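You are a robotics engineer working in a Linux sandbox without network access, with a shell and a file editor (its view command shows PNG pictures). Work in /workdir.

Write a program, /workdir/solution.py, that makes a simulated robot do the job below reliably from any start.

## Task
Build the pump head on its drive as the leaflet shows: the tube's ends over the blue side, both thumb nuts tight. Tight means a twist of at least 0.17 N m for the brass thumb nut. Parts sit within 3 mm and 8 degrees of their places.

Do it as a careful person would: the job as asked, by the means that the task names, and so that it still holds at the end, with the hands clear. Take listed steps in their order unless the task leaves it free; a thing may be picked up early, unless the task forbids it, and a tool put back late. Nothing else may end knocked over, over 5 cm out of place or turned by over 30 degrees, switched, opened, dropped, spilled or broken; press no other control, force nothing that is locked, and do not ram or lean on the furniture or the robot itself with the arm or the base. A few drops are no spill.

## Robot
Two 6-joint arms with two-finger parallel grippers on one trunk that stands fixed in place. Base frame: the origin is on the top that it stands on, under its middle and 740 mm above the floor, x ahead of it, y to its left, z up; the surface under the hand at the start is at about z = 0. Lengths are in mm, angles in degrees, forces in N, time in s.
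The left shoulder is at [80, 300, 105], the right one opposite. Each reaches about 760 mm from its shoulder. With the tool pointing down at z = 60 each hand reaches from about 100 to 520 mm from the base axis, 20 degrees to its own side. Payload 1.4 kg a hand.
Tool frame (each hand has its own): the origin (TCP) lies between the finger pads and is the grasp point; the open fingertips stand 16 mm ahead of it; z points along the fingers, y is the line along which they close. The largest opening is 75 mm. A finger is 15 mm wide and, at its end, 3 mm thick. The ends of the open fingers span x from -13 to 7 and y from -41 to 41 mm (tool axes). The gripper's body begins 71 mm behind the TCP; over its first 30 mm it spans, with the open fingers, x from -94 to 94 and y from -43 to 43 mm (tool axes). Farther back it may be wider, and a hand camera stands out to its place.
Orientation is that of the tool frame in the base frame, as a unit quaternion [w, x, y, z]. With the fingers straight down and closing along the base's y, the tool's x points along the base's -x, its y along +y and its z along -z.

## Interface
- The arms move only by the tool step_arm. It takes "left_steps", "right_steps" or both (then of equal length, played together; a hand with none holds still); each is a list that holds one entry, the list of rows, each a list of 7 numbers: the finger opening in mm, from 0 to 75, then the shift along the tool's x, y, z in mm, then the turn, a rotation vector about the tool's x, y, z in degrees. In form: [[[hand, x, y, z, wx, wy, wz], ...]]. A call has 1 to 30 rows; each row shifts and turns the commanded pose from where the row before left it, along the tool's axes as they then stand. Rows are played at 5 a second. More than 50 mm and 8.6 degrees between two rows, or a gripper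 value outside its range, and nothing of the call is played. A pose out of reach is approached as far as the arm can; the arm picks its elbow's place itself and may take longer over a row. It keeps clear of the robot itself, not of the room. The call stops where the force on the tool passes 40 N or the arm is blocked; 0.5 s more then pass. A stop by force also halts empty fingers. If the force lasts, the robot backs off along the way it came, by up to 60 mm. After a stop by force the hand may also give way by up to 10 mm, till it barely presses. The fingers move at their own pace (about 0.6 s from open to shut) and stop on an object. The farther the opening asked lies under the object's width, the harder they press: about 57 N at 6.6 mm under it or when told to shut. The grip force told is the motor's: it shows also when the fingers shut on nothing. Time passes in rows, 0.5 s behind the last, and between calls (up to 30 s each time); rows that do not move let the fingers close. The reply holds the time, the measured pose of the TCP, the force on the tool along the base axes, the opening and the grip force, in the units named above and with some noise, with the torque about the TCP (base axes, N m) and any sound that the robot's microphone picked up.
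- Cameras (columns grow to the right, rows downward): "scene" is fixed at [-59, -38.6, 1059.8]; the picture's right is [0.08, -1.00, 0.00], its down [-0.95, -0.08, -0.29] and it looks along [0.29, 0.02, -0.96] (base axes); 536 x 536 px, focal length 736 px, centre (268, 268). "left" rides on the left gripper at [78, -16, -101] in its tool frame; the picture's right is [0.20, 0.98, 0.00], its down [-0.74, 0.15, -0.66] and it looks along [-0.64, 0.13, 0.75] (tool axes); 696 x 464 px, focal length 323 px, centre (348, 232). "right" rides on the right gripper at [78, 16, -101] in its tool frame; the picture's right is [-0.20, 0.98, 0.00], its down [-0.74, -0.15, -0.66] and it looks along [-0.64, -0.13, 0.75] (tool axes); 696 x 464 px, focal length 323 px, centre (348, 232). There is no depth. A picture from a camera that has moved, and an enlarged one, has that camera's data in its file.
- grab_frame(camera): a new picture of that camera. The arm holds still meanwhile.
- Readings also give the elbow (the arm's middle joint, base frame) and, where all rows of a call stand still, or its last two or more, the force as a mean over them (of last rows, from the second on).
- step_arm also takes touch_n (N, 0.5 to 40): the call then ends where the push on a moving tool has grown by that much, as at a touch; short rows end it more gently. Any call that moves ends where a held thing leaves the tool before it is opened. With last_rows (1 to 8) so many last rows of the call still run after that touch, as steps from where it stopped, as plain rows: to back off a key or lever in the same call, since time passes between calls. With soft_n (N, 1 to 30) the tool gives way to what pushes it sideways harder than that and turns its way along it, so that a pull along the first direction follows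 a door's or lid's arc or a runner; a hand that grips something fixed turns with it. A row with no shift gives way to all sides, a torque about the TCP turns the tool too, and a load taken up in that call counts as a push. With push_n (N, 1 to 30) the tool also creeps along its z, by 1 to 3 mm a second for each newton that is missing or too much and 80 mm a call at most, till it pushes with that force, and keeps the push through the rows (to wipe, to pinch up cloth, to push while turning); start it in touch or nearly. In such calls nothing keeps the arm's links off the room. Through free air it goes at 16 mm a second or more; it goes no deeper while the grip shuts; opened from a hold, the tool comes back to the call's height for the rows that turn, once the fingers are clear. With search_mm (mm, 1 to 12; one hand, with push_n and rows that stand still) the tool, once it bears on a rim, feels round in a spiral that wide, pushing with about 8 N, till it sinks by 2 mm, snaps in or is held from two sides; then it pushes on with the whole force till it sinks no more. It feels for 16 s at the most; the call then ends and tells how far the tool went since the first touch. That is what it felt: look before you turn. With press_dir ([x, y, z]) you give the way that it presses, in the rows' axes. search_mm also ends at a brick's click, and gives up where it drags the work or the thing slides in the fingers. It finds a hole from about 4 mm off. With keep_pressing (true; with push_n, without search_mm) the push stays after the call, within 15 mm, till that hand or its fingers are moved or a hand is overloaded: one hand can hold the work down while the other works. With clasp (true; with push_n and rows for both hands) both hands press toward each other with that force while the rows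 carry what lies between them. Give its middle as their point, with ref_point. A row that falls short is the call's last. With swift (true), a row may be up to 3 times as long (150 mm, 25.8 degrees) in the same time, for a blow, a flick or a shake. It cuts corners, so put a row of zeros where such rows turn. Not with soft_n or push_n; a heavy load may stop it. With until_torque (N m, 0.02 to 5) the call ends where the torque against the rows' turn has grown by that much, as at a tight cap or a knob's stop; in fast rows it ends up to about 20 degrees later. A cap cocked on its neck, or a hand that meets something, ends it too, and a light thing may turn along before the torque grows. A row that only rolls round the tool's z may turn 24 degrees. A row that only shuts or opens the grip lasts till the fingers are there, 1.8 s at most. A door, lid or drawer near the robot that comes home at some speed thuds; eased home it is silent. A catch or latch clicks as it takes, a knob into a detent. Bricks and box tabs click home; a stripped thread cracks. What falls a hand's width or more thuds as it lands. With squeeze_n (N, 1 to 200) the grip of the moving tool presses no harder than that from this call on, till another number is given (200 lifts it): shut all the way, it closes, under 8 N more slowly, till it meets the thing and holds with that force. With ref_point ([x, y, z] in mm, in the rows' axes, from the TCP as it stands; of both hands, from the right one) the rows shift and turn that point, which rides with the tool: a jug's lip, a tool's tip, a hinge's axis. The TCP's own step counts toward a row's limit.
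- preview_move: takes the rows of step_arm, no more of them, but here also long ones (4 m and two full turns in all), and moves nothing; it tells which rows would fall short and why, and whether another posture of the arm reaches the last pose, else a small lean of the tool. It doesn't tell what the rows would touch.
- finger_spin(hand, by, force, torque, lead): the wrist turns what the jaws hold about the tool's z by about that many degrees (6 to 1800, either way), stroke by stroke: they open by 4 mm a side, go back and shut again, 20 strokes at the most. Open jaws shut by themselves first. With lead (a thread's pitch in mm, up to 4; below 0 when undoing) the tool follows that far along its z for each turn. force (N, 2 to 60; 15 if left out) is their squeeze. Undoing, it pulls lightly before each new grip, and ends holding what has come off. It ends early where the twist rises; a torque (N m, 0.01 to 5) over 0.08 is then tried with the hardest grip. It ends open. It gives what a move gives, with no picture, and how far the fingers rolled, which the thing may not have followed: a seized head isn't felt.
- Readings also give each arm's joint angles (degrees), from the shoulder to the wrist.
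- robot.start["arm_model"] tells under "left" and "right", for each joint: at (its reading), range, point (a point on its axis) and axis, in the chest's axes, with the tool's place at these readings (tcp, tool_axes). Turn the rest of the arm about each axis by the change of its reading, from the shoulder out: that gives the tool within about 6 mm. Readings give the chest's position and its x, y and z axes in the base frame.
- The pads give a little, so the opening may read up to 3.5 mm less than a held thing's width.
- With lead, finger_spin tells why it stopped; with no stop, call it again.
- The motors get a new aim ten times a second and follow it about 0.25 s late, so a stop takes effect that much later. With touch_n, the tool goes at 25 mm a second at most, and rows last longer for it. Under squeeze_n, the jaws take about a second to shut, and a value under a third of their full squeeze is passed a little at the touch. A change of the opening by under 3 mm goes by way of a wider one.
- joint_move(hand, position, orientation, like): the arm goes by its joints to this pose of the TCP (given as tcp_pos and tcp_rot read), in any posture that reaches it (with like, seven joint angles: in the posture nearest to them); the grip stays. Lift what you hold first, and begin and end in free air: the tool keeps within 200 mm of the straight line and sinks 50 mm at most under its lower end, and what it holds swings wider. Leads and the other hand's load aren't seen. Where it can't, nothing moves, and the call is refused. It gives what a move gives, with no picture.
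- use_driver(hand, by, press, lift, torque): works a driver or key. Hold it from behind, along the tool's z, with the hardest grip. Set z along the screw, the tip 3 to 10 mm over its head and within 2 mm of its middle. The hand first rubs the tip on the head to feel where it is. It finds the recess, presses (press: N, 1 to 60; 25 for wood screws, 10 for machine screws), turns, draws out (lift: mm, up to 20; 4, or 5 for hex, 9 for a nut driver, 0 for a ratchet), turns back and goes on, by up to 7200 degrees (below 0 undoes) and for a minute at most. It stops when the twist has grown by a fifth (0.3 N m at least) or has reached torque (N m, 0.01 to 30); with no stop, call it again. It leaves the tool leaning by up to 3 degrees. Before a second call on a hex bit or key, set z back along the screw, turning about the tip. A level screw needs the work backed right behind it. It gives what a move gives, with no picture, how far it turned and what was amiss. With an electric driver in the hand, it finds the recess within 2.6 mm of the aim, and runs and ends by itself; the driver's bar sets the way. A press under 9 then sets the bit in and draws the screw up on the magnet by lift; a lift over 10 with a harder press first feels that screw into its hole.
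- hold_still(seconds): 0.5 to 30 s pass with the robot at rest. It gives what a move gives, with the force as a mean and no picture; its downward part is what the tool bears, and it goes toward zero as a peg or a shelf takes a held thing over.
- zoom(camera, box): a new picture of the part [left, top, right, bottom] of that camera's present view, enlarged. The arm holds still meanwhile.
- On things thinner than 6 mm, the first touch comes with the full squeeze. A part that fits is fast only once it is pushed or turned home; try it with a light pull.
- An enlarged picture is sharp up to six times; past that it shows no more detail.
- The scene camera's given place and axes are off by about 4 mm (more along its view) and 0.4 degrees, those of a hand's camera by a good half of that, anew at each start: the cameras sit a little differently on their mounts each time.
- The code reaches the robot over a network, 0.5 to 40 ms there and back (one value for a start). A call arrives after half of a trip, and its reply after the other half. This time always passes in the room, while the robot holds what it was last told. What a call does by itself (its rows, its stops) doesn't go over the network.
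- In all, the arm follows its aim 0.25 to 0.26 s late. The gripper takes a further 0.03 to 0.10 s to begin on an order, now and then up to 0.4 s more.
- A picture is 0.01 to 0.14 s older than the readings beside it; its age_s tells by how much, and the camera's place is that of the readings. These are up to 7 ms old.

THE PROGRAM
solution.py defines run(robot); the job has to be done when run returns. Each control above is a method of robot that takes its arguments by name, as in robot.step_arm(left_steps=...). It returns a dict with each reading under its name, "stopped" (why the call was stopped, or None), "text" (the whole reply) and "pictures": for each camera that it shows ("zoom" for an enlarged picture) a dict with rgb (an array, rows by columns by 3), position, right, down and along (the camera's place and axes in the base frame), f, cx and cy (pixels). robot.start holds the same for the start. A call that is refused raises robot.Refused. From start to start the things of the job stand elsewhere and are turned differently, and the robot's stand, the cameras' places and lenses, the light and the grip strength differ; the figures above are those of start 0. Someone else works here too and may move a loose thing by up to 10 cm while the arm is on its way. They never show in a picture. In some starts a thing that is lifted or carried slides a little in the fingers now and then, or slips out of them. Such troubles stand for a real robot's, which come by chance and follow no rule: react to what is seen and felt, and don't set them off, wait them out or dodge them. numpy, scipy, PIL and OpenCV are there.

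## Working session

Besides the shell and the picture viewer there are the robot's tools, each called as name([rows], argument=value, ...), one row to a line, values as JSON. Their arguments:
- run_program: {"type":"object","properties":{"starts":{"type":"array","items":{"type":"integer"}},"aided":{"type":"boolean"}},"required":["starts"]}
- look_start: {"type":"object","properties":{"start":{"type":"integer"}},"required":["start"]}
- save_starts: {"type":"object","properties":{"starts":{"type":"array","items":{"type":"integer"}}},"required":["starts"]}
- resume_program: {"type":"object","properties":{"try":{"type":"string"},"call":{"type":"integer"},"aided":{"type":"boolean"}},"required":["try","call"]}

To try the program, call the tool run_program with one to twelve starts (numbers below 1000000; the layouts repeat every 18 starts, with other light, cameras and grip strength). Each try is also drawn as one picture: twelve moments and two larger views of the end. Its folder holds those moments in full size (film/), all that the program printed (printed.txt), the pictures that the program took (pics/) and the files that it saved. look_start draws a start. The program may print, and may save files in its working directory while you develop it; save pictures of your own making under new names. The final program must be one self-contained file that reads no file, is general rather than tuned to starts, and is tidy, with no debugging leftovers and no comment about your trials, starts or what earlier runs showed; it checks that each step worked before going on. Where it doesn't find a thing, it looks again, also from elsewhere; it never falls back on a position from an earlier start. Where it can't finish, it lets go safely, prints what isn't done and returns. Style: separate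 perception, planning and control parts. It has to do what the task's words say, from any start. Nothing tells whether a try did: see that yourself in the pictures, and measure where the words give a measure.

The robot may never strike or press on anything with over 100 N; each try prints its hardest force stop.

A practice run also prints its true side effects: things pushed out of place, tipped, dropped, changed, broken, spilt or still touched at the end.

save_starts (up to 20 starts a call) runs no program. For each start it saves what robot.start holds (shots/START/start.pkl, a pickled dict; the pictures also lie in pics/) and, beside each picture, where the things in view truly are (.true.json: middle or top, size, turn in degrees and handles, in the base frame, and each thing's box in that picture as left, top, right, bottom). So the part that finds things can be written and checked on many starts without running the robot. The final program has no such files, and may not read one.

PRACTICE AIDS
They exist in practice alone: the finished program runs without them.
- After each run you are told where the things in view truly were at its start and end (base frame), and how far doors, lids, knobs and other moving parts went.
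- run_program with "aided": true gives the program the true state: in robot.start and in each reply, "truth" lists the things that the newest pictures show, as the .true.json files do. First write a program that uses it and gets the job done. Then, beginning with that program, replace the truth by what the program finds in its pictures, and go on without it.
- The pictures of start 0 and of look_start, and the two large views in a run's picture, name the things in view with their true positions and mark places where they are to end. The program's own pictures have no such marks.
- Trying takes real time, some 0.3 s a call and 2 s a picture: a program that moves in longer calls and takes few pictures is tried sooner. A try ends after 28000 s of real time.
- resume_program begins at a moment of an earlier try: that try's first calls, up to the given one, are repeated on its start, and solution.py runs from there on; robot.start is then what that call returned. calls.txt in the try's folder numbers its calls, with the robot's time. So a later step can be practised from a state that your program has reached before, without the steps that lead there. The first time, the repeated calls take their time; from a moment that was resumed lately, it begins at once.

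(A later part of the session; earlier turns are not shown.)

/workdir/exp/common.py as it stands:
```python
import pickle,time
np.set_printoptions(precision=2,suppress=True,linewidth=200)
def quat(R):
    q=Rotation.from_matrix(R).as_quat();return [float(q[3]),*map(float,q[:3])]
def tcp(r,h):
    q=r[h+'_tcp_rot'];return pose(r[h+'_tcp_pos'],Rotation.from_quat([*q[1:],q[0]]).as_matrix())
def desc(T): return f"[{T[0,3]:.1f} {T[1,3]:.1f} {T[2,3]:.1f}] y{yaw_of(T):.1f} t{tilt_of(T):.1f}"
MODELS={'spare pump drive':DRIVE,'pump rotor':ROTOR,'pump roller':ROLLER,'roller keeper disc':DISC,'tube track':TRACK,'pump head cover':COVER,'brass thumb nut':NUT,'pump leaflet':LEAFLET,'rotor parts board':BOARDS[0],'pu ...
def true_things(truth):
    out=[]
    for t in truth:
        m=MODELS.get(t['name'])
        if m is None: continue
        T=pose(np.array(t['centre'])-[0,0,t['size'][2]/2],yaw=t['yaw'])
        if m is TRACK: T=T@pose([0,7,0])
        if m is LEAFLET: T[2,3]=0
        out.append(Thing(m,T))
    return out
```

```bash
cd /workdir; sed -n 150,230p tmp/sim.py; cat exp/state.py exp/full.py; cat mk.sh
```

```text
def _cal(s): s.mount_score=0.9;return True
HandCamera.calibrate=_cal
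def stubfit(view,model,guesses,reach):
    m=DRIVE if model is DRIVE_WITH_TRACK else model;best=Fit(guesses[0],0.3,1)
    for t in W.T:
        if t.model is not m: continue
        f,share=W.seen(view,t);mid=apply(f,UP*m.height/2)
        def off(g): return np.linalg.norm(np.cross(apply(g,UP*m.height/2)-mid,unit(mid-view.eye)))
        g=min(guesses,key=off)
        if off(g)<90 and (share<0.3 or off(g)>reach*1.15+1 and reach>20): W.log.append(f'   {m.name} off {off(g):.0f} reach {reach} share {share:.2f}')
        if off(g)>reach*1.15+1 or share<(0.12 if reach<12 or m is DRIVE and reach<20 else 0.3) or abs(tilt_of(g)-tilt_of(f))>35: continue
        if m.period<360: f=min((f@pose(yaw=y) for y in np.arange(0,360,m.period or 2)),key=lambda x:np.abs(x-g)[:3,:3].sum())
        if m is ROLLER and f[:3,2]@g[:3,2]<0: f=f@pose(UP*16,rot([180,0,0]))
        if m is ROLLER and tilt_of(f)>45: f=min((f@pose(yaw=y) for y in np.arange(0,360,2)),key=lambda x:x[2,0])
        if m.period>130 and min(np.linalg.norm(rotvec(inv(g)@f)) for g in guesses)>15: continue
        best=max(best,Fit(nudged(f,W.R.normal(size=6)*0.12,UP*0),0.9-off(g)/1000,share))
    return best
def refine(view,model,frame,spread,reach,screens=()): return stubfit(view,model,[frame],reach+2)
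def match(view,model,guesses,reach,spread,screens=(),*a,**k): return stubfit(view,model,guesses,reach)
hunt=match
def examine(view,model,poses,reach,screens): return stubfit(view,model,poses,reach)
class TableMap:
    def __init__(s,*a): pass
    def clutter(s): return np.zeros((0,3))
def scan(view,known,screens,shunned=()):
    out=[];W.time+=20
    for t in W.T:
        f,share=W.seen(view,t)
        if t.model is not LEAFLET and (share<0.65 or not in_sight(view,apply(f,UP*10))) or W.R.random()<0.15*(t.model is not LEAFLET) or t.middle[2]>50 and t.model in PARTS: continue
        if t.model is LEAFLET: f=t.frame
        else:
            c=view.on_level(view.project(apply(f,UP*t.model.height/2)),t.middle[2]);f=shifted(t.frame,c-t.middle+W.R.normal(size=3)*[3,3,1])
        n=Thing(t.model,f)
        if (any(k.model is LEAFLET for k in known) if t.model is LEAFLET else not missing(t.model,known+out)) or any(n.may_be(o,view) for o in [*known,*out,*shunned]): continue
        out.append(n)
    if W.R.random()<W.faults/2:
        m=(NUT,ROLLER)[W.R.integers(2)];n=Thing(m,pose([W.R.uniform(100,520),W.R.uniform(-500,500),0]))
        if missing(m,known+out) and in_sight(view,n.middle) and all(t.distance(n.middle)>20 for t in W.T): out.append(n);W.note('FALSE',m.name,n.middle.round())
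    return out,[]
def logged(cls,name,fmt):
    f=getattr(cls,name)
    def g(s,*a,**k):
        W.log.append(f'{W.time:.0f} {s.arm.hand[0] if hasattr(s,"arm") else ""} {name} {fmt(s,*a)}')
        return f(s,*a,**k)
    setattr(cls,name,g)
logged(Worker,'pick',lambda s,p,seat:f'{p.model.name} {desc(p.frame)} -> {type(seat).__name__} {seat.frame()[:3,3].round()}')
logged(Worker,'travel',lambda s,q,*a:f'{s.arm.joints.round()} -> {q.round()} {s.arm.kinematics.forward(q)[:3,3].round()}')
for n in ('enter','tighten','put_down','get_clear','meet_drive'): logged(Worker,n,lambda *a:'')
logged(Job,'search',lambda s,c,n:[m.name for m in c])
_post=Arm.posture
def _posture(s,tool):
    q=s.kinematics.inverse(tool)
    if s.kinematics.margin(q)<-2: W.log.append(f'   posture {q.round()} bias {s.kinematics.bias.round(1)} in '+'/'.join(f'{f.name}:{f.lineno}' for f in traceback.extract_stack()[-5:-1]))
    return _post(s,tool)
Arm.posture=_posture
def _sinit(s,msg):
    Exception.__init__(s,msg)
    if 'left the tool' not in msg and W.where()!='get_clear': W.note('!',msg,'@'+W.where())
Setback.__init__=_sinit
def one(a):
    global W,print
    seed,faults,verbose=a;W=World(seed,faults);t0=time.time();said=[];_p=print;print=said.append
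    W.log.append(' '.join(f'{t.model.name}{t.middle.round()}' for t in W.T))
    try: Job(W).run()
    except Exception: said.append(traceback.format_exc()[-700:])
    print=_p
    ok=all(t.mounted and (t.model is not NUT or getattr(t,'tight',0)) for t in W.T if t.model in PARTS) and not said
    c=collections.Counter(W.notes)
    open(f'/workdir/tmp/simlog/{seed}.txt','w').write('\n'.join(W.log)+'\n')
    return ('\n'.join(W.log)+'\n' if verbose else '')+f"{seed} {'ok' if ok else 'FAILED'} {W.time:.0f}s cpu {time.time()-t0:.0f} "+' | '.join(said)+' '+'; '.join(f'{k}'+(f' x{n}' if n>1 else '') for k,n in list(c.items())[:12])+' '+' '.join(f'[{k[0]} {k[1]} {d:.0f}]' for k,d in W.hits.items())
args=sys.argv[1:];verbose='-v' in args;faults=float(args[args.index('-f')+1]) if '-f' in args else 0
seeds=[int(a) for i,a in enumerate(args) if a.isdigit() and args[i-1:i]!=['-f']]
if seeds:
    import multiprocessing as mp,__main__;__main__.one=one;one.__module__='__main__';cv2.setNumThreads(1)
    with mp.get_context('fork').Pool(2) as p:
        for r in p.imap_unordered(one,[(s,faults,verbose) for s in seeds]): print(r,flush=True)
import glob,traceback
def restore(robot,runs,index):
    """Job as it was at the start of a step of whichever of the runs this resume belongs to."""
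    now=robot.start
    ALL={m.name:m for m in (*BOARDS,*PARTS,DRIVE,LEAFLET)}
    def timeof(run,call): return [float(l.split()[1]) for l in open(run+'/calls.txt') if l.split()[0]==str(call)][0]
    cands=[]
    for run in runs:
        d=pickle.load(open(f'/workdir/runs/{run}/states.pkl','rb'));cands.append((abs(timeof(f'/workdir/runs/{run}',d['states'][index]['call'])-now['time']),run,d))
    _,run,d=min(cands,key=first);st=d['states'][index];print('restoring',run,st['call'])
    spy=Spy(robot);spy.start=d['start'];CALLS[0]=st['call']
    J=Job(spy)
    for n,f,m in st['things']:
        t=Thing(ALL[n],f);t.mounted=m;J.bench.things.append(t)
    J.bench.span=st['span']
    r=spy.hold_still(seconds=0.5)
    for w,s in zip(J.workers,st['workers']):
        w.arm.read(r);w.arm.aim=s['aim'];w.arm.opening=s['opening'];w.camera.mount=s['mount'];w.camera.mount_score=s['score']
        n=len(w.arm.kinematics.bias);pad=lambda b:None if b is None else np.r_[b,np.zeros(n)][:n]
        w.drive_bias=pad(s['drive_bias']);w.arm.kinematics.bias=pad(s['bias'])
    return J
def run(robot):
    import traceback
    try: Job(Spy(robot)).run()
    except Exception: shout(traceback.format_exc()[-900:])
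    dump()
#!/bin/bash
# usage: mk.sh [experiment files]  -> solution.py
cd /workdir
if [ $# -eq 0 ]; then cat src/*.py > solution.py; else cat src/*.py exp/common.py "$@" > solution.py; fi
python3 -c "import ast;ast.parse(open('solution.py').read())"
```

```bash
cd /workdir; ls; wc -l src/*.py; cat mk.sh
```

```text
exp
mk.sh
pics
runs
shots
solution.py
src
start0
tmp
   145 src/a_geom.py
   170 src/b_shapes.py
   193 src/c_models.py
   252 src/d_fit.py
   184 src/e_find.py
    88 src/f_camera.py
   155 src/g_space.py
   278 src/h_plan.py
   169 src/k_arm.py
   450 src/m_worker.py
   237 src/z_job.py
  2321 total
#!/bin/bash
# usage: mk.sh [experiment files]  -> solution.py
cd /workdir
if [ $# -eq 0 ]; then cat src/*.py > solution.py; else cat src/*.py exp/common.py "$@" > solution.py; fi
python3 -c "import ast;ast.parse(open('solution.py').read())"
```

```bash
cd /workdir; cat src/z_job.py src/m_worker.py
```

```text
# ---------------------------------------------------------------- control: the job

class Job:
    """Builds the pump head in the leaflet's order, and tries each step anew after a setback."""

    ATTEMPTS, LOOKS, DETOUR = 7, 16, 8.0

    def __init__(self, robot):
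        self.bench = Bench()
        self.scene = Camera(robot, "scene")
        self.workers = left, right = [Worker(robot, hand, self.bench) for hand in HANDS]
        left.other, right.other = right, left

    # -- finding things

    def screens(self, worker=None, joints=None):
        """The robot as the scene camera sees it, or as a worker's camera does from a posture."""
        screens = [(MAST, np.eye(4), 0.0), (ARM_BASES, np.eye(4), 0.0)]
        screens += [(arm_solid(w.arm.kinematics, w.arm.joints), np.eye(4), -15.0) for w in self.workers if w is not worker]
        return screens + ([(hand_solid(75), worker.arm.kinematics.forward(joints), 2.0)] if worker else [])

    def lookouts(self):
        """Each way of looking at the table, as a worker (none for the scene camera), a posture and a view."""
        yield None, None, self.scene.lens
        for worker in self.workers:
            space = worker.space(other_at=worker.PARKED)
            for joints in LOOKOUTS:
                tool = worker.arm.kinematics.forward(joints)
                if space.clearance(tool, 75)[0] > 25 and body_gap(worker.arm.kinematics, joints) > 15:
                    yield worker, joints, worker.camera.lens_at(tool @ worker.camera.mount)

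    def search(self, counts, looks):
        """Looks over the table, each time from where most is left to see, till so many things of each kind are known.

        Gives the doubtful things that were seen.
        """
        search, doubtful = Search(counts), []
        for thing in self.bench.lost:
            search.suspect(thing, 80, 20000)
        for _ in range(looks):
            wanted = [model for model, count in counts.items() if len(self.bench.all(model)) < count]
            if not wanted:
                break
            tall = self.bench.tall
            worker, joints, _ = max(self.lookouts(), key=lambda way: search.gain(way[2], self.screens(*way[:2]) + tall, wanted))
            if worker:
                worker.other.park()
                worker.travel(joints, 75.0)
                if not worker.camera.mount_score:
                    worker.camera.calibrate()
            view, screens = (worker.camera if worker else self.scene).mosaic(), self.screens(worker, worker and worker.arm.joints)
            found, unsure = scan(view, self.bench.things, screens, self.bench.shunned)
            for thing in found:
                self.bench.add(thing)
            search.note(view, screens + self.bench.tall)
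            for thing in unsure:
                search.suspect(thing, 20, 500)
            doubtful += unsure
        return doubtful

    def search_drive(self, model):
        for _ in range(2):
            if not self.bench.loose(model):
                worker = min(self.workers, key=lambda worker: worker.planner(self.bench.drive).overlook()[0])
                worker.other.park()
                worker.see_fallen(model)

    def find(self, model):
        """The loose things of a kind. If none is known they are looked for, and at last the likeliest is taken on trust."""
        bench = self.bench
        fallen = [thing for thing in bench.lost if thing.model is model and model is not DRIVE]
        if any(bench.drive.distance(thing.middle * [1, 1, 0]) < 30 for thing in fallen):
            self.search_drive(model)
        if not bench.loose(model):
            doubtful = [thing for thing in self.search({model: len(bench.all(model)) + 1}, self.LOOKS) if thing.model is model]
            if fallen:
                self.search_drive(model)
            if doubtful and not bench.loose(model):
                bench.add(max(doubtful, key=lambda thing: sum(map(thing.repeats, doubtful))))
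        if not bench.loose(model):
            bench.not_there.clear()
            raise Setback(f"no {model.name} can be found")
        return bench.loose(model)

    def locate_drive(self):
        """Measures the drive anew with the scene camera; a bare drive that is not nearby is looked for everywhere."""
        self.withdraw()
        drive, (model, track) = self.find(DRIVE)[0], self.bench.drive_looks
        view = self.scene.close_up(drive.corners, 110)
        poses = variants(drive.frame, view, range(-40, 41, 4))
        fit = examine(view, model, poses, 110, self.screens() + self.bench.screens(drive, *track))
        if fit.score > CLUES[DRIVE].sure:
            self.bench.move(drive, fit.frame)
        elif not any(thing.mounted for thing in self.bench.things):
            self.bench.lose(drive)
            self.bench.not_there.pop()
            self.find(DRIVE)

    # -- choosing

    def spots(self, part, workers):
        clutter = TableMap(self.scene.whole(), self.screens() + [part.screen]).clutter()
        space = workers[0].space(part, other_at=Worker.PARKED)
        return free_spots(space, part.model, [worker.arm.kinematics.base for worker in workers], clutter)

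    def detours(self, part, seat):
        """Ways of bringing a part to its seat by a free spot, as (cost, worker, part, spot)."""
        for taker, builder in itertools.product(self.workers, repeat=2):
            if reach_cost(taker.arm.kinematics, part.frame @ grip_for(part).grasps, 15).min() == np.inf:
                continue
            if seat.costs(builder.arm.kinematics, seat.tools(GRIPS[part.model].grasps)).min() == np.inf:
                continue
            for spot in self.spots(part, (taker, builder)):
                onward = builder.planner(Thing(part.model, spot.frame()), part).onward_costs(spot, seat)
                spot.turns = spot.turns[onward < onward.min() + 1.0]
                cost, grasp = taker.planner(part).choose(spot) if len(spot.turns) else (np.inf, None)
                if grasp is not None:
                    turn = spot.turns[taker.planner(part).turn_for(spot, grasp)[0]]
                    cost += builder.planner(Thing(part.model, spot.frame(turn)), part).choose(seat)[0]
                    yield cost + self.DETOUR, taker, part, spot

    def plan(self, seat):
        """The cheapest next move toward filling a seat, as a worker, a part and where it is to go."""
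        parts = self.find(seat.model)
        plans = [(worker.planner(part).choose(seat)[0], worker, part, seat)
                 for part in parts if not part.lying for worker in self.workers]
        if min(map(first, plans), default=np.inf) > self.DETOUR + 6:
            plans += [plan for part in parts for plan in self.detours(part, seat)]
        cost, *plan = min(plans, key=first, default=[np.inf])
        if cost == np.inf:
            for part in parts:
                self.bench.lose(part, times=2)
            raise Setback(f"the {seat.model.name} is out of reach")
        return plan

    # -- doing

    def call(self, worker):
        """Makes a worker ready: the other one out of the way, and its own bias known."""
        worker.other.park()
        if worker.drive_bias is None and worker.meet_drive() > 28:
            self.locate_drive()
            worker.meet_drive()
        worker.arm.kinematics.bias = worker.drive_bias

    def fetch(self, seat):
        """Gets a part for the seat into a hand that can put it there; gives that worker."""
        for _ in range(5):
            worker, part, place = self.plan(seat)
            self.call(worker)
            worker.pick(part, place)
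            if place is seat:
                return worker
            worker.put_down([place])
        raise Setback(f"the {seat.model.name} cannot be brought to its seat")

    def mount(self, seat):
        self.fetch(seat).insert(seat)

    def fasten(self, thread):
        nuts = [nut for nut in self.bench.all(NUT) if nut.mounted and thread.centres(nut.frame)]
        if not nuts:
            worker = self.fetch(thread)
            nuts = [worker.held]
            worker.start_nut(thread)
        worker = min(self.workers, key=lambda worker: worker.planner(nuts[0]).twisting_grasp(thread)[0])
        self.call(worker)
        worker.tighten(nuts[0], thread)

    def recover(self):
        """Frees the hands after a setback."""
        for worker in self.workers:
            worker.get_clear()
        for worker in self.workers:
            if worker.held is not None:
                worker.put_down(self.spots(worker.held, [worker]))

    def steps(self):
        """The leaflet's steps, each as a name, an action and a seat."""
        drive = self.bench.drive
        yield "rotor", self.mount, Seat(ROTOR, drive, (0, 0, DECK), 8)
        rotor = self.bench.all(ROTOR)[0]
        for pin in PINS:
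            yield "rollers", self.mount, Seat(ROLLER, rotor, (*pin, 8), 23)
        yield "disc", self.mount, Seat(DISC, rotor, (0, 0, 24), 7)
        yield "track", self.mount, Seat(TRACK, drive, (0, 0, DECK), 46)
        yield "cover", self.mount, Seat(COVER, drive, (0, 0, DECK + 34), 12)
        for stud in STUDS + STUDS[:1]:
            yield "nuts", self.fasten, Thread(drive, stud)

    def insist(self, action, *arguments, anew=True):
        """Does an action; after a setback frees the hands, takes its bearings anew and does it again."""
        for attempt in range(self.ATTEMPTS):
            try:
                if attempt:
                    self.recover()
                if attempt and anew:
                    self.locate_drive()
                    for worker in self.workers:
                        worker.drive_bias = None
                return action(*arguments)
            except Setback as setback:
                trouble = setback
        raise trouble

    def survey(self):
        for worker in self.workers:
            worker.arm.jump(worker.PARKED)
        self.search({LEAFLET: 1, DRIVE: 1, **{model: CLUES[model].count for model in PARTS}}, 7)
        self.find(DRIVE)

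    def withdraw(self):
        for worker in self.workers:
            worker.park()

    def finish(self):
        self.recover()
        self.withdraw()

    def run(self):
        name = "survey"
        try:
            self.insist(self.survey)
            for name, action, seat in self.steps():
                self.insist(action, seat)
        except Setback as setback:
            print(f"Not done: {name} and all after it, because {setback}.")
        try:
            self.insist(self.finish, anew=False)
        except Setback as setback:
            print(f"The hands are not parked, because {setback}.")


def run(robot):
    Job(robot).run()


# ---------------------------------------------------------------- control: an arm with its camera

class Bench:
    """What is known to be on the table, and what has gone missing."""

    def __init__(self):
        self.things, self.lost, self.not_there = [], [], []
        self.span = (-440, 440)

    def all(self, model):
        return [thing for thing in self.things if thing.model is model]

    def loose(self, model):
        return [thing for thing in self.all(model) if not thing.mounted]

    @property
    def drive(self):
        return self.all(DRIVE)[0]

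    @property
    def drive_looks(self):
        """The model that the drive is followed by, and the mounted track if that is a part of it."""
        track = [thing for thing in self.all(TRACK) if thing.mounted]
        return DRIVE_WITH_TRACK if track else DRIVE, track

    @property
    def tall(self):
        """The screens of the things that can hide a whole part."""
        return [thing.screen for thing in self.things if thing.model in (DRIVE, LEAFLET)]

    @property
    def shunned(self):
        """Things that were seen from afar more than once, but were not there on a close look."""
        return [thing for thing in self.not_there
                if sum(other.model is thing.model and other.distance(thing.middle) < 15 for other in self.not_there) > 1]

    def add(self, thing):
        earlier = [old for old in self.lost if old.model is thing.model]
        if earlier:
            self.lost.remove(earlier[0])
            self.move(earlier[0], thing.frame)
        self.things.append(earlier[0] if earlier else thing)
        ys = thing.corners[:, 1]
        self.span = min(self.span[0], int(ys.min()) - 180), max(self.span[1], int(ys.max()) + 180)

    def move(self, thing, frame):
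        """Gives a thing a new pose; the drive stands level on the table and takes along what is mounted."""
        if thing.model is DRIVE:
            frame = pose(frame[:3, 3] * [1, 1, 0], yaw=yaw_of(frame))
            for rider in self.things:
                rider.frame = frame @ inv(thing.frame) @ rider.frame if rider.mounted else rider.frame
        thing.frame = frame

    def lose(self, thing, times=1):
        thing.mounted = False
        self.things.remove(thing)
        self.lost.append(thing)
        self.not_there += [Thing(thing.model, thing.frame)] * times
        return Setback(f"the {thing.model.name} is not where it was")

    def near(self, point, distance, *without):
        return [thing for thing in self.things if thing not in without and thing.distance(point, distance) < distance]

    def screens(self, thing, *without):
        """The things that may hide a part of this one."""
        return [other.screen for other in self.near(thing.middle, thing.model.radius + 70, thing, *without)
                if other.corners[:, 2].max() > thing.frame[2, 3] + 2 and not other.repeats(thing)]


class Worker:
    """One arm with its camera: looks at things, takes them and puts them in place."""

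    PARKED = np.array([-8.0, -28.0, 100.0, 82.0, 90.0, 0.0])
    AROUND_NUT, TIGHT = 45.0, 0.27

    def __init__(self, robot, hand, bench):
        self.arm = Arm(robot, hand)
        self.camera = HandCamera(robot, self.arm)
        self.bench, self.other = bench, None
        self.held, self.hold, self.grip = None, None, None
        self.drive_bias, self.taken_at = None, None
        self.target, self.failures = None, []

    # -- moving about

    def space(self, *without, other_at=None):
        obstacles = [thing.obstacle for thing in self.bench.things if thing not in (self.held, *without)]
        other = arm_solid(self.other.arm.kinematics, self.other.arm.joints if other_at is None else other_at)
        return Space(self.arm.kinematics, obstacles + [(other, np.eye(4)), (fence(*self.bench.span), np.eye(4))])

    def planner(self, part, *without):
        space = self.space(part, *without, other_at=self.PARKED)
        return Planner(space, self.camera.mount[:3, 3], self.failures, part, self.grip if part is self.held else grip_for(part))

    @property
    def load(self):
        return None if self.held is None else apply(self.hold, self.held.model.cloud)

    @property
    def load_radius(self):
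        return 0.0 if self.held is None else self.held.model.radius

    def travel(self, joints, opening=None):
< truncated lines 343-389 >
...k((-75, 75), (-60, 60), (DECK, STUD_TOP))), reach)
        fit = refine(view, model, drive.frame, spread, 3.0, screens) if reach <= 4 else Fit(drive.frame)
        if fit.score < 0.7:
            turns = range(-40, 41, 4) if reach > 50 else (-4, 0, 4)
            guesses = variants(drive.frame, view, turns, (-14, -7, 0, 7, 14))
            fit = max(fit, hunt(view, model, guesses, max(reach, 12), spread, screens, 0.82 if reach > 20 else 0.68))
        offset = np.linalg.norm(offset_between(drive.frame, fit.frame, UP * DECK)[:2])
        if fit.score < (0.55 if offset < 8 else 0.66):
            if reach > 50:
                raise Setback("the drive is not where it was")
            return self.see_drive(45 if reach < 35 else 110)
        if offset > 20 and self.drive_bias is not None:
            raise Setback("the drive is not where it was")
        if offset > 55:
            self.bench.move(drive, fit.frame)
        self.arm.correct(drive.frame @ inv(fit.frame) @ self.arm.tool)
        self.drive_bias = self.arm.kinematics.bias
        return offset

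    def meet_drive(self):
        """Looks at the drive from high above, to learn the arm's bias there; gives how far off the drive seemed."""
        self.arm.kinematics.bias, self.drive_bias = NO_BIAS, None
        self.target = self.planner(self.bench.drive).overlook()[1]
        self.travel(self.arm.posture(self.target), 75.0)
        self.camera.calibrate()
        offset = self.see_drive(40)
        self.see_drive(4)
        return offset

    def see_fallen(self, model):
        """Looks for a part that has fallen onto the drive; the next such look is to be from elsewhere."""
        self.meet_drive()
        built = [self.bench.drive] + [thing for thing in self.bench.things if thing.mounted]
        view = self.camera.close_up(apply(built[0].frame, block((-75, 75), (-60, 60), (DECK, STUD_TOP + 15))), 10)
        for thing in find_fallen(view, model, built, [self.arm.screen]):
            self.bench.add(thing)
        self.failures.append(self.target)

    def see_near(self, thing, spread, reach=0.0, view=None):
        """Fits a thing where it should be, and if that fails, anywhere within reach."""
        view, screens = view or self.camera.close_up(thing.corners, 6 + reach / 2), self.screens(thing)
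        guesses = variants(thing.frame, view, (-9, -4.5, 0, 4.5) if thing.model is NUT else (0,))
        fit = max(refine(view, thing.model, guess, spread, 2.5, screens) for guess in guesses)
        if reach and fit.score < 0.72:
            guesses = [frame for guess in guesses for frame in variants(guess, view, depths=(-5, 0, 5))]
            fit = max(fit, hunt(view, thing.model, guesses, reach, spread, screens, 0.68))
        return Fit(thing.least_turned(fit.frame), fit.score, fit.share)

    def see_loose(self, part):
        """Finds a loose part from above it, and the things around it; the part's known height corrects the arm's."""
        if part.on_drive:
            self.see_drive(15)
        model, view, spread = part.model, self.camera.whole(), [10, 10, 10, 8, 8, 10]
        turns = {ROTOR: range(0, 120, 12), DISC: range(0, 120, 15), NUT: (0, 9), ROLLER: (0,)}.get(model, (-6, 0, 6))
        rough = hunt(view, model, variants(part.frame, view, turns, (-12, -4, 4, 12)), 36, spread, self.screens(part))
        if rough.score < 0.75:
            foot = part.middle * [1, 1, 0] + UP * part.corners[:, 2].min()
            rough = max(rough, *(hunt(view, model, poses, 36, spread, self.screens(part)) for poses in rests(model, foot)))
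        known, part.frame = part.frame, part.least_turned(rough.frame)
        close = self.camera.close_up(part.corners, 8)
        fit = self.see_near(part, spread, 4, close)
        seen = boss_placed(close, fit.frame, self.screens(part)) if model is NUT else fit.frame
        part.frame = known
        if fit.score < 0.62:
            raise self.bench.lose(part)
        shift = UP * np.clip(part.middle[2] - apply(seen, UP * model.height / 2)[2], -10, 10) * (not part.on_drive)
        self.arm.correct(shifted(self.arm.tool, shift))
        part.frame, view.frame = shifted(seen, shift), self.camera.frame
        self.see_around(part, view)

    def see_around(self, part, view):
        for thing in self.bench.near(part.middle, 100, part):
            if thing.repeats(part) and not thing.mounted:
                self.bench.lose(thing)
            elif not thing.mounted and thing.model not in (DRIVE, LEAFLET):
                fit = match(view, thing.model, variants(thing.frame, view, (-3, 0, 3)), 20, [6, 6, 3, 2, 2, 3], self.screens(thing))
                if fit.score > 0.65 and fit.share > 0.3:
                    thing.frame = fit.frame

    def see_held(self, view=None):
        """Measures how the part lies in the hand."""
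        part = self.held
        part.frame = self.arm.tool @ self.hold
        view = view or self.camera.close_up(part.corners, 10)
        fit = self.see_near(part, [4, 4, 4, 4, 4, 5], 8, view) if self.holding else Fit(part.frame)
        if part.model is ROLLER and fit.score:
            fit = max(refine(view, ROLLER, centred(guess, self.arm.tool), [4, 0.03, 4, 0.1, 4, 5], 1.0, self.screens(part))
                      for guess in variants(fit.frame, view, depths=np.arange(-6, 7, 1.5)))
        if fit.score < 0.5:
            raise Setback(f"the {part.model.name} is not in the hand as it should be")
        part.frame, self.hold = fit.frame, inv(self.arm.tool) @ fit.frame

    def see_work(self, seat, reach=4):
        """Measures the drive, the part in the hand and what will carry it; gives the part's pose in its seat."""
        self.see_drive(reach)
        carrier, view = seat.carrier, None
        if carrier.model is ROTOR:
            view = self.camera.close_up(np.vstack([self.held.corners, carrier.corners]), 4)
        self.see_held(view)
        if carrier.model is ROTOR:
            fit = self.see_near(carrier, [0.5, 0.5, 0.1, 0.1, 0.1, 3], view=view)
            carrier.frame = fit.frame if fit.score > 0.5 else carrier.frame
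        return inv(seat.frame()) @ self.held.frame

    def see_placed(self, part):
        """Measures a part that has been let go on the drive."""
        self.see_drive(4)
        fit = self.see_near(part, [2, 2, 3, 3, 3, 5], 8)
        if fit.score < 0.5:
            raise self.bench.lose(part)
        part.frame = fit.frame

    # -- taking and leaving

    @property
    def holding(self):
        return self.held is not None and self.arm.width > self.grip.width - 6

    def pick(self, part, seat):
        arm, near = self.arm, None
        for _ in range(3):
            self.grip = grip_for(part)
            grasp = self.planner(part).choose(seat, near)[1]
            if grasp is None or part.lying and not isinstance(seat, Spot):
                raise Setback(f"the {part.model.name} cannot be grasped as it lies")
            top = part.corners[:, 2].max() - apply(part.frame @ grasp, [0, 0, 16])[2]
            if near is not None and np.linalg.norm(rotvec(inv(near) @ part.frame @ grasp)) < 25:
                break
            near = part.frame @ grasp
            self.hover(near, top + np.array([26, 40, 60, 80, 110]), 20, self.grip.opening, part)
            self.see_loose(part)
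        else:
            raise Setback(f"the {part.model.name} looks different from each side")
        self.target, ahead = part.frame @ grasp, UP * min(top + 4, 14)
        arm.slide(eased(arm.kinematics, shifted(self.target, UP * (top + 8)), 0.0), 8.0)
        arm.settle(shifted(self.target, ahead), 1.5, 0)
        fit = self.see_near(part, [4, 4, 4, 3, 3, 4], 6)
        if fit.score > 0.55 and fit.share > 0.2:
            part.frame = fit.frame
        elif self.planner(part).hidden(arm.tool) < 0.5:
            raise self.bench.lose(part)
        arm.settle(shifted(part.frame @ grasp, ahead), 0.7, 3)
        if arm.lower(part.frame @ grasp) > 4.5:
            raise Setback(f"the fingers do not get down beside the {part.model.name}")
        arm.grip(0.0, squeeze_n=200)
        self.held, self.hold, self.taken_at = part, inv(arm.tool) @ part.frame, (arm.tool, part.frame)
        self.lift()
        self.see_held()

    def release(self):
        arm, part = self.arm, self.held
        part.frame = arm.tool @ self.hold
        arm.relax()
        arm.grip(self.grip.let_go)
        self.held = None
        self.rise(max(part.corners[:, 2].max() - apply(arm.tool, [0, 0, 16])[2], 0) + 25)

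    def leave(self, tool, frame):
        """Sets the held part down with the tool at a pose; the part comes to rest at the frame."""
        arm, part = self.arm, self.held
        self.hover(tool, (30, 45, 65), 20)
        arm.slide(eased(arm.kinematics, shifted(tool, UP * 12), 0.0, self.load_radius), 8.0)
        arm.slide(shifted(tool, UP * -5), 3.0)
        self.release()
        part.frame = frame

    def put_down(self, spots):
        """Leaves the held part on the best of the spots, or where it was taken if none is in reach."""
        grasp, planner = inv(self.hold), self.planner(self.held)
        options = [(*planner.turn_for(spot, grasp)[::-1], spot) for spot in spots]
        cost, turn, spot = min(options, key=first, default=(np.inf, None, None))
        if cost == np.inf:
            return self.leave(*self.taken_at)
        tool = spot.tools(grasp[None])[0, turn]
        return self.leave(tool, spot.rest(tool @ self.hold))

    def get_clear(self):
        """Stops pressing and rises after a setback; a part that has left the hand counts as lost."""
        arm = self.arm
        if self.target is not None:
            self.failures.append(self.target)
        self.target = None
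        arm.relax()
        if not self.holding:
            if self.held in self.bench.things:
                self.held.frame = arm.tool @ self.hold
                self.bench.lose(self.held)
            self.held = None
            arm.grip(min(arm.width + 10, 75.0) if arm.opening == 0 else arm.opening)
        self.lift()

    # -- building

    def enter(self, seat):
        """Brings the held part over its seat and a little way onto it; gives the part's pose once home."""
        arm, part = self.arm, self.held
        arm.kinematics.bias = self.drive_bias

        def tool_at(height):
            return shifted(seat.frame(seat.turns[turn]), UP * height) @ inv(self.hold)

        def line_up(tolerance, tries):
            arm.settle(tool_at(seat.entry + 4), tolerance, tries, self.hold[:3, 3], part.model.radius * (part.model.period > 20))

        for _ in range(3):
            turn, cost = self.planner(part).turn_for(seat, inv(self.hold))
            if cost == np.inf:
                raise Setback(f"the {part.model.name} cannot be brought to its seat as it is held")
            self.hover(tool_at(STUD_TOP - seat.frame()[2, 3]), (20, 35), 15)
            self.see_work(seat, 15)
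            if arm.kinematics.margin(arm.kinematics.inverse(tool_at(seat.entry + 4))) > 0.5:
                break
        arm.slide(eased(arm.kinematics, tool_at(seat.entry + 10), 0.0, part.model.radius), 8.0)
        for _ in range(5):
            line_up(0.8, 2)
            self.see_work(seat)
            line_up(0.35, 6)
            arm.dip(apply(inv(seat.frame()) @ arm.tool, self.hold[:3, 3])[2] - seat.entry + 7)
            if seat.entered(self.see_work(seat)):
                return seat.frame(seat.turns[turn])
            self.rise(16)
        raise Setback(f"the {part.model.name} does not go onto its seat")

    def sink(self, home):
        """Lowers the held part from its entry to its home.

        The track's tube may catch on the edge of a roller, where pressing only wedges it; so a track that stays high
        is lifted and brought down again a little to the side.
        """
        arm, drop = self.arm, self.grip.drop
        if not drop and self.held.frame[2, 3] - home[2, 3] < 1:
            return
        for aside in (0, 6, 0, 10, -4, 4, 0):
            goal = home @ pose([0, aside, drop - 1.5]) @ inv(self.hold)
            arm.slide(goal, 3.0)
            if not drop or (inv(home) @ arm.tool @ self.hold)[2, 3] < drop + 2.8:
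                return
            arm.slide(shifted(goal, UP * 22), 4.0)

    def insert(self, seat):
        """Puts the held part into its seat and checks that it sits there."""
        part, home = self.held, self.enter(seat)
        self.sink(home)
        self.release()
        part.frame = home
        self.see_placed(part)
        if not seat.holds(part.frame):
            raise Setback(f"the {part.model.name} does not sit right")
        part.mounted = True

    def twist(self, nut, tools, squeeze, torque):
        """Turns a nut through the tool poses, lets go and turns back; tells whether the torque ended the stroke."""
        arm = self.arm
        rows = [arm.posture(tool) + arm.lag for tool in tools]
        arm.grip(0.0, squeeze_n=squeeze)
        stopped = arm.play(rows[1:] + rows[-1:], until_torque=torque)
        reached = np.argmin([np.abs(row - arm.joints).max() for row in rows])
        arm.play([arm.joints] * 2, [0.0, self.AROUND_NUT])
        self.held, nut.mounted = None, True
        arm.follow(rows[reached::-1])
        return "torque" in (stopped or "")

    def start_nut(self, thread):
        """Sets the held nut on its stud and gives it a first turn."""
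        nut = self.held
        self.enter(thread)
        self.twist(nut, self.planner(nut).stroke(thread, self.arm.kinematics.forward(self.arm.aim - self.arm.lag)), 35, 0.15)
        self.rise(25)

    def tighten(self, nut, thread):
        """Runs a nut down stroke by stroke, then turns it with the hardest grip till the twist stops it twice."""
        arm, planner = self.arm, self.planner(nut)
        grasp = planner.twisting_grasp(thread)[1]

        def start():
            return shifted(thread.frame(), UP * np.clip(nut.frame[2, 3] - thread.frame()[2, 3], -1, 6)) @ grasp

        arm.kinematics.bias = self.drive_bias
        self.hover(start(), (30, 45), 12, self.AROUND_NUT)
        self.see_drive(10)
        arm.slide(start(), 5.0)
        stops, turned_by = 0, 0.0
        for count in itertools.count():
            if count % 3 == 0 or stops:
                self.see_placed(nut)
                if not thread.centres(nut.frame):
                    nut.mounted = False
                    raise Setback("a nut is not on its stud")
            arm.settle(start(), 1.3, 1)
            tools = planner.stroke(thread, start(), 2.5 if stops else thread.STEP)
            stopped = self.twist(nut, tools, *((200, self.TIGHT) if stops else (35, 0.15)))
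            stops = stops + 1 if stopped else 0
            turned_by += thread.STEP * len(tools)
            if stops == 3 or turned_by > 4500:
                break
        self.see_placed(nut)
        self.rise(30)
        if stops < 3 or not thread.holds(nut.frame):
            raise Setback("a nut does not come tight")
```

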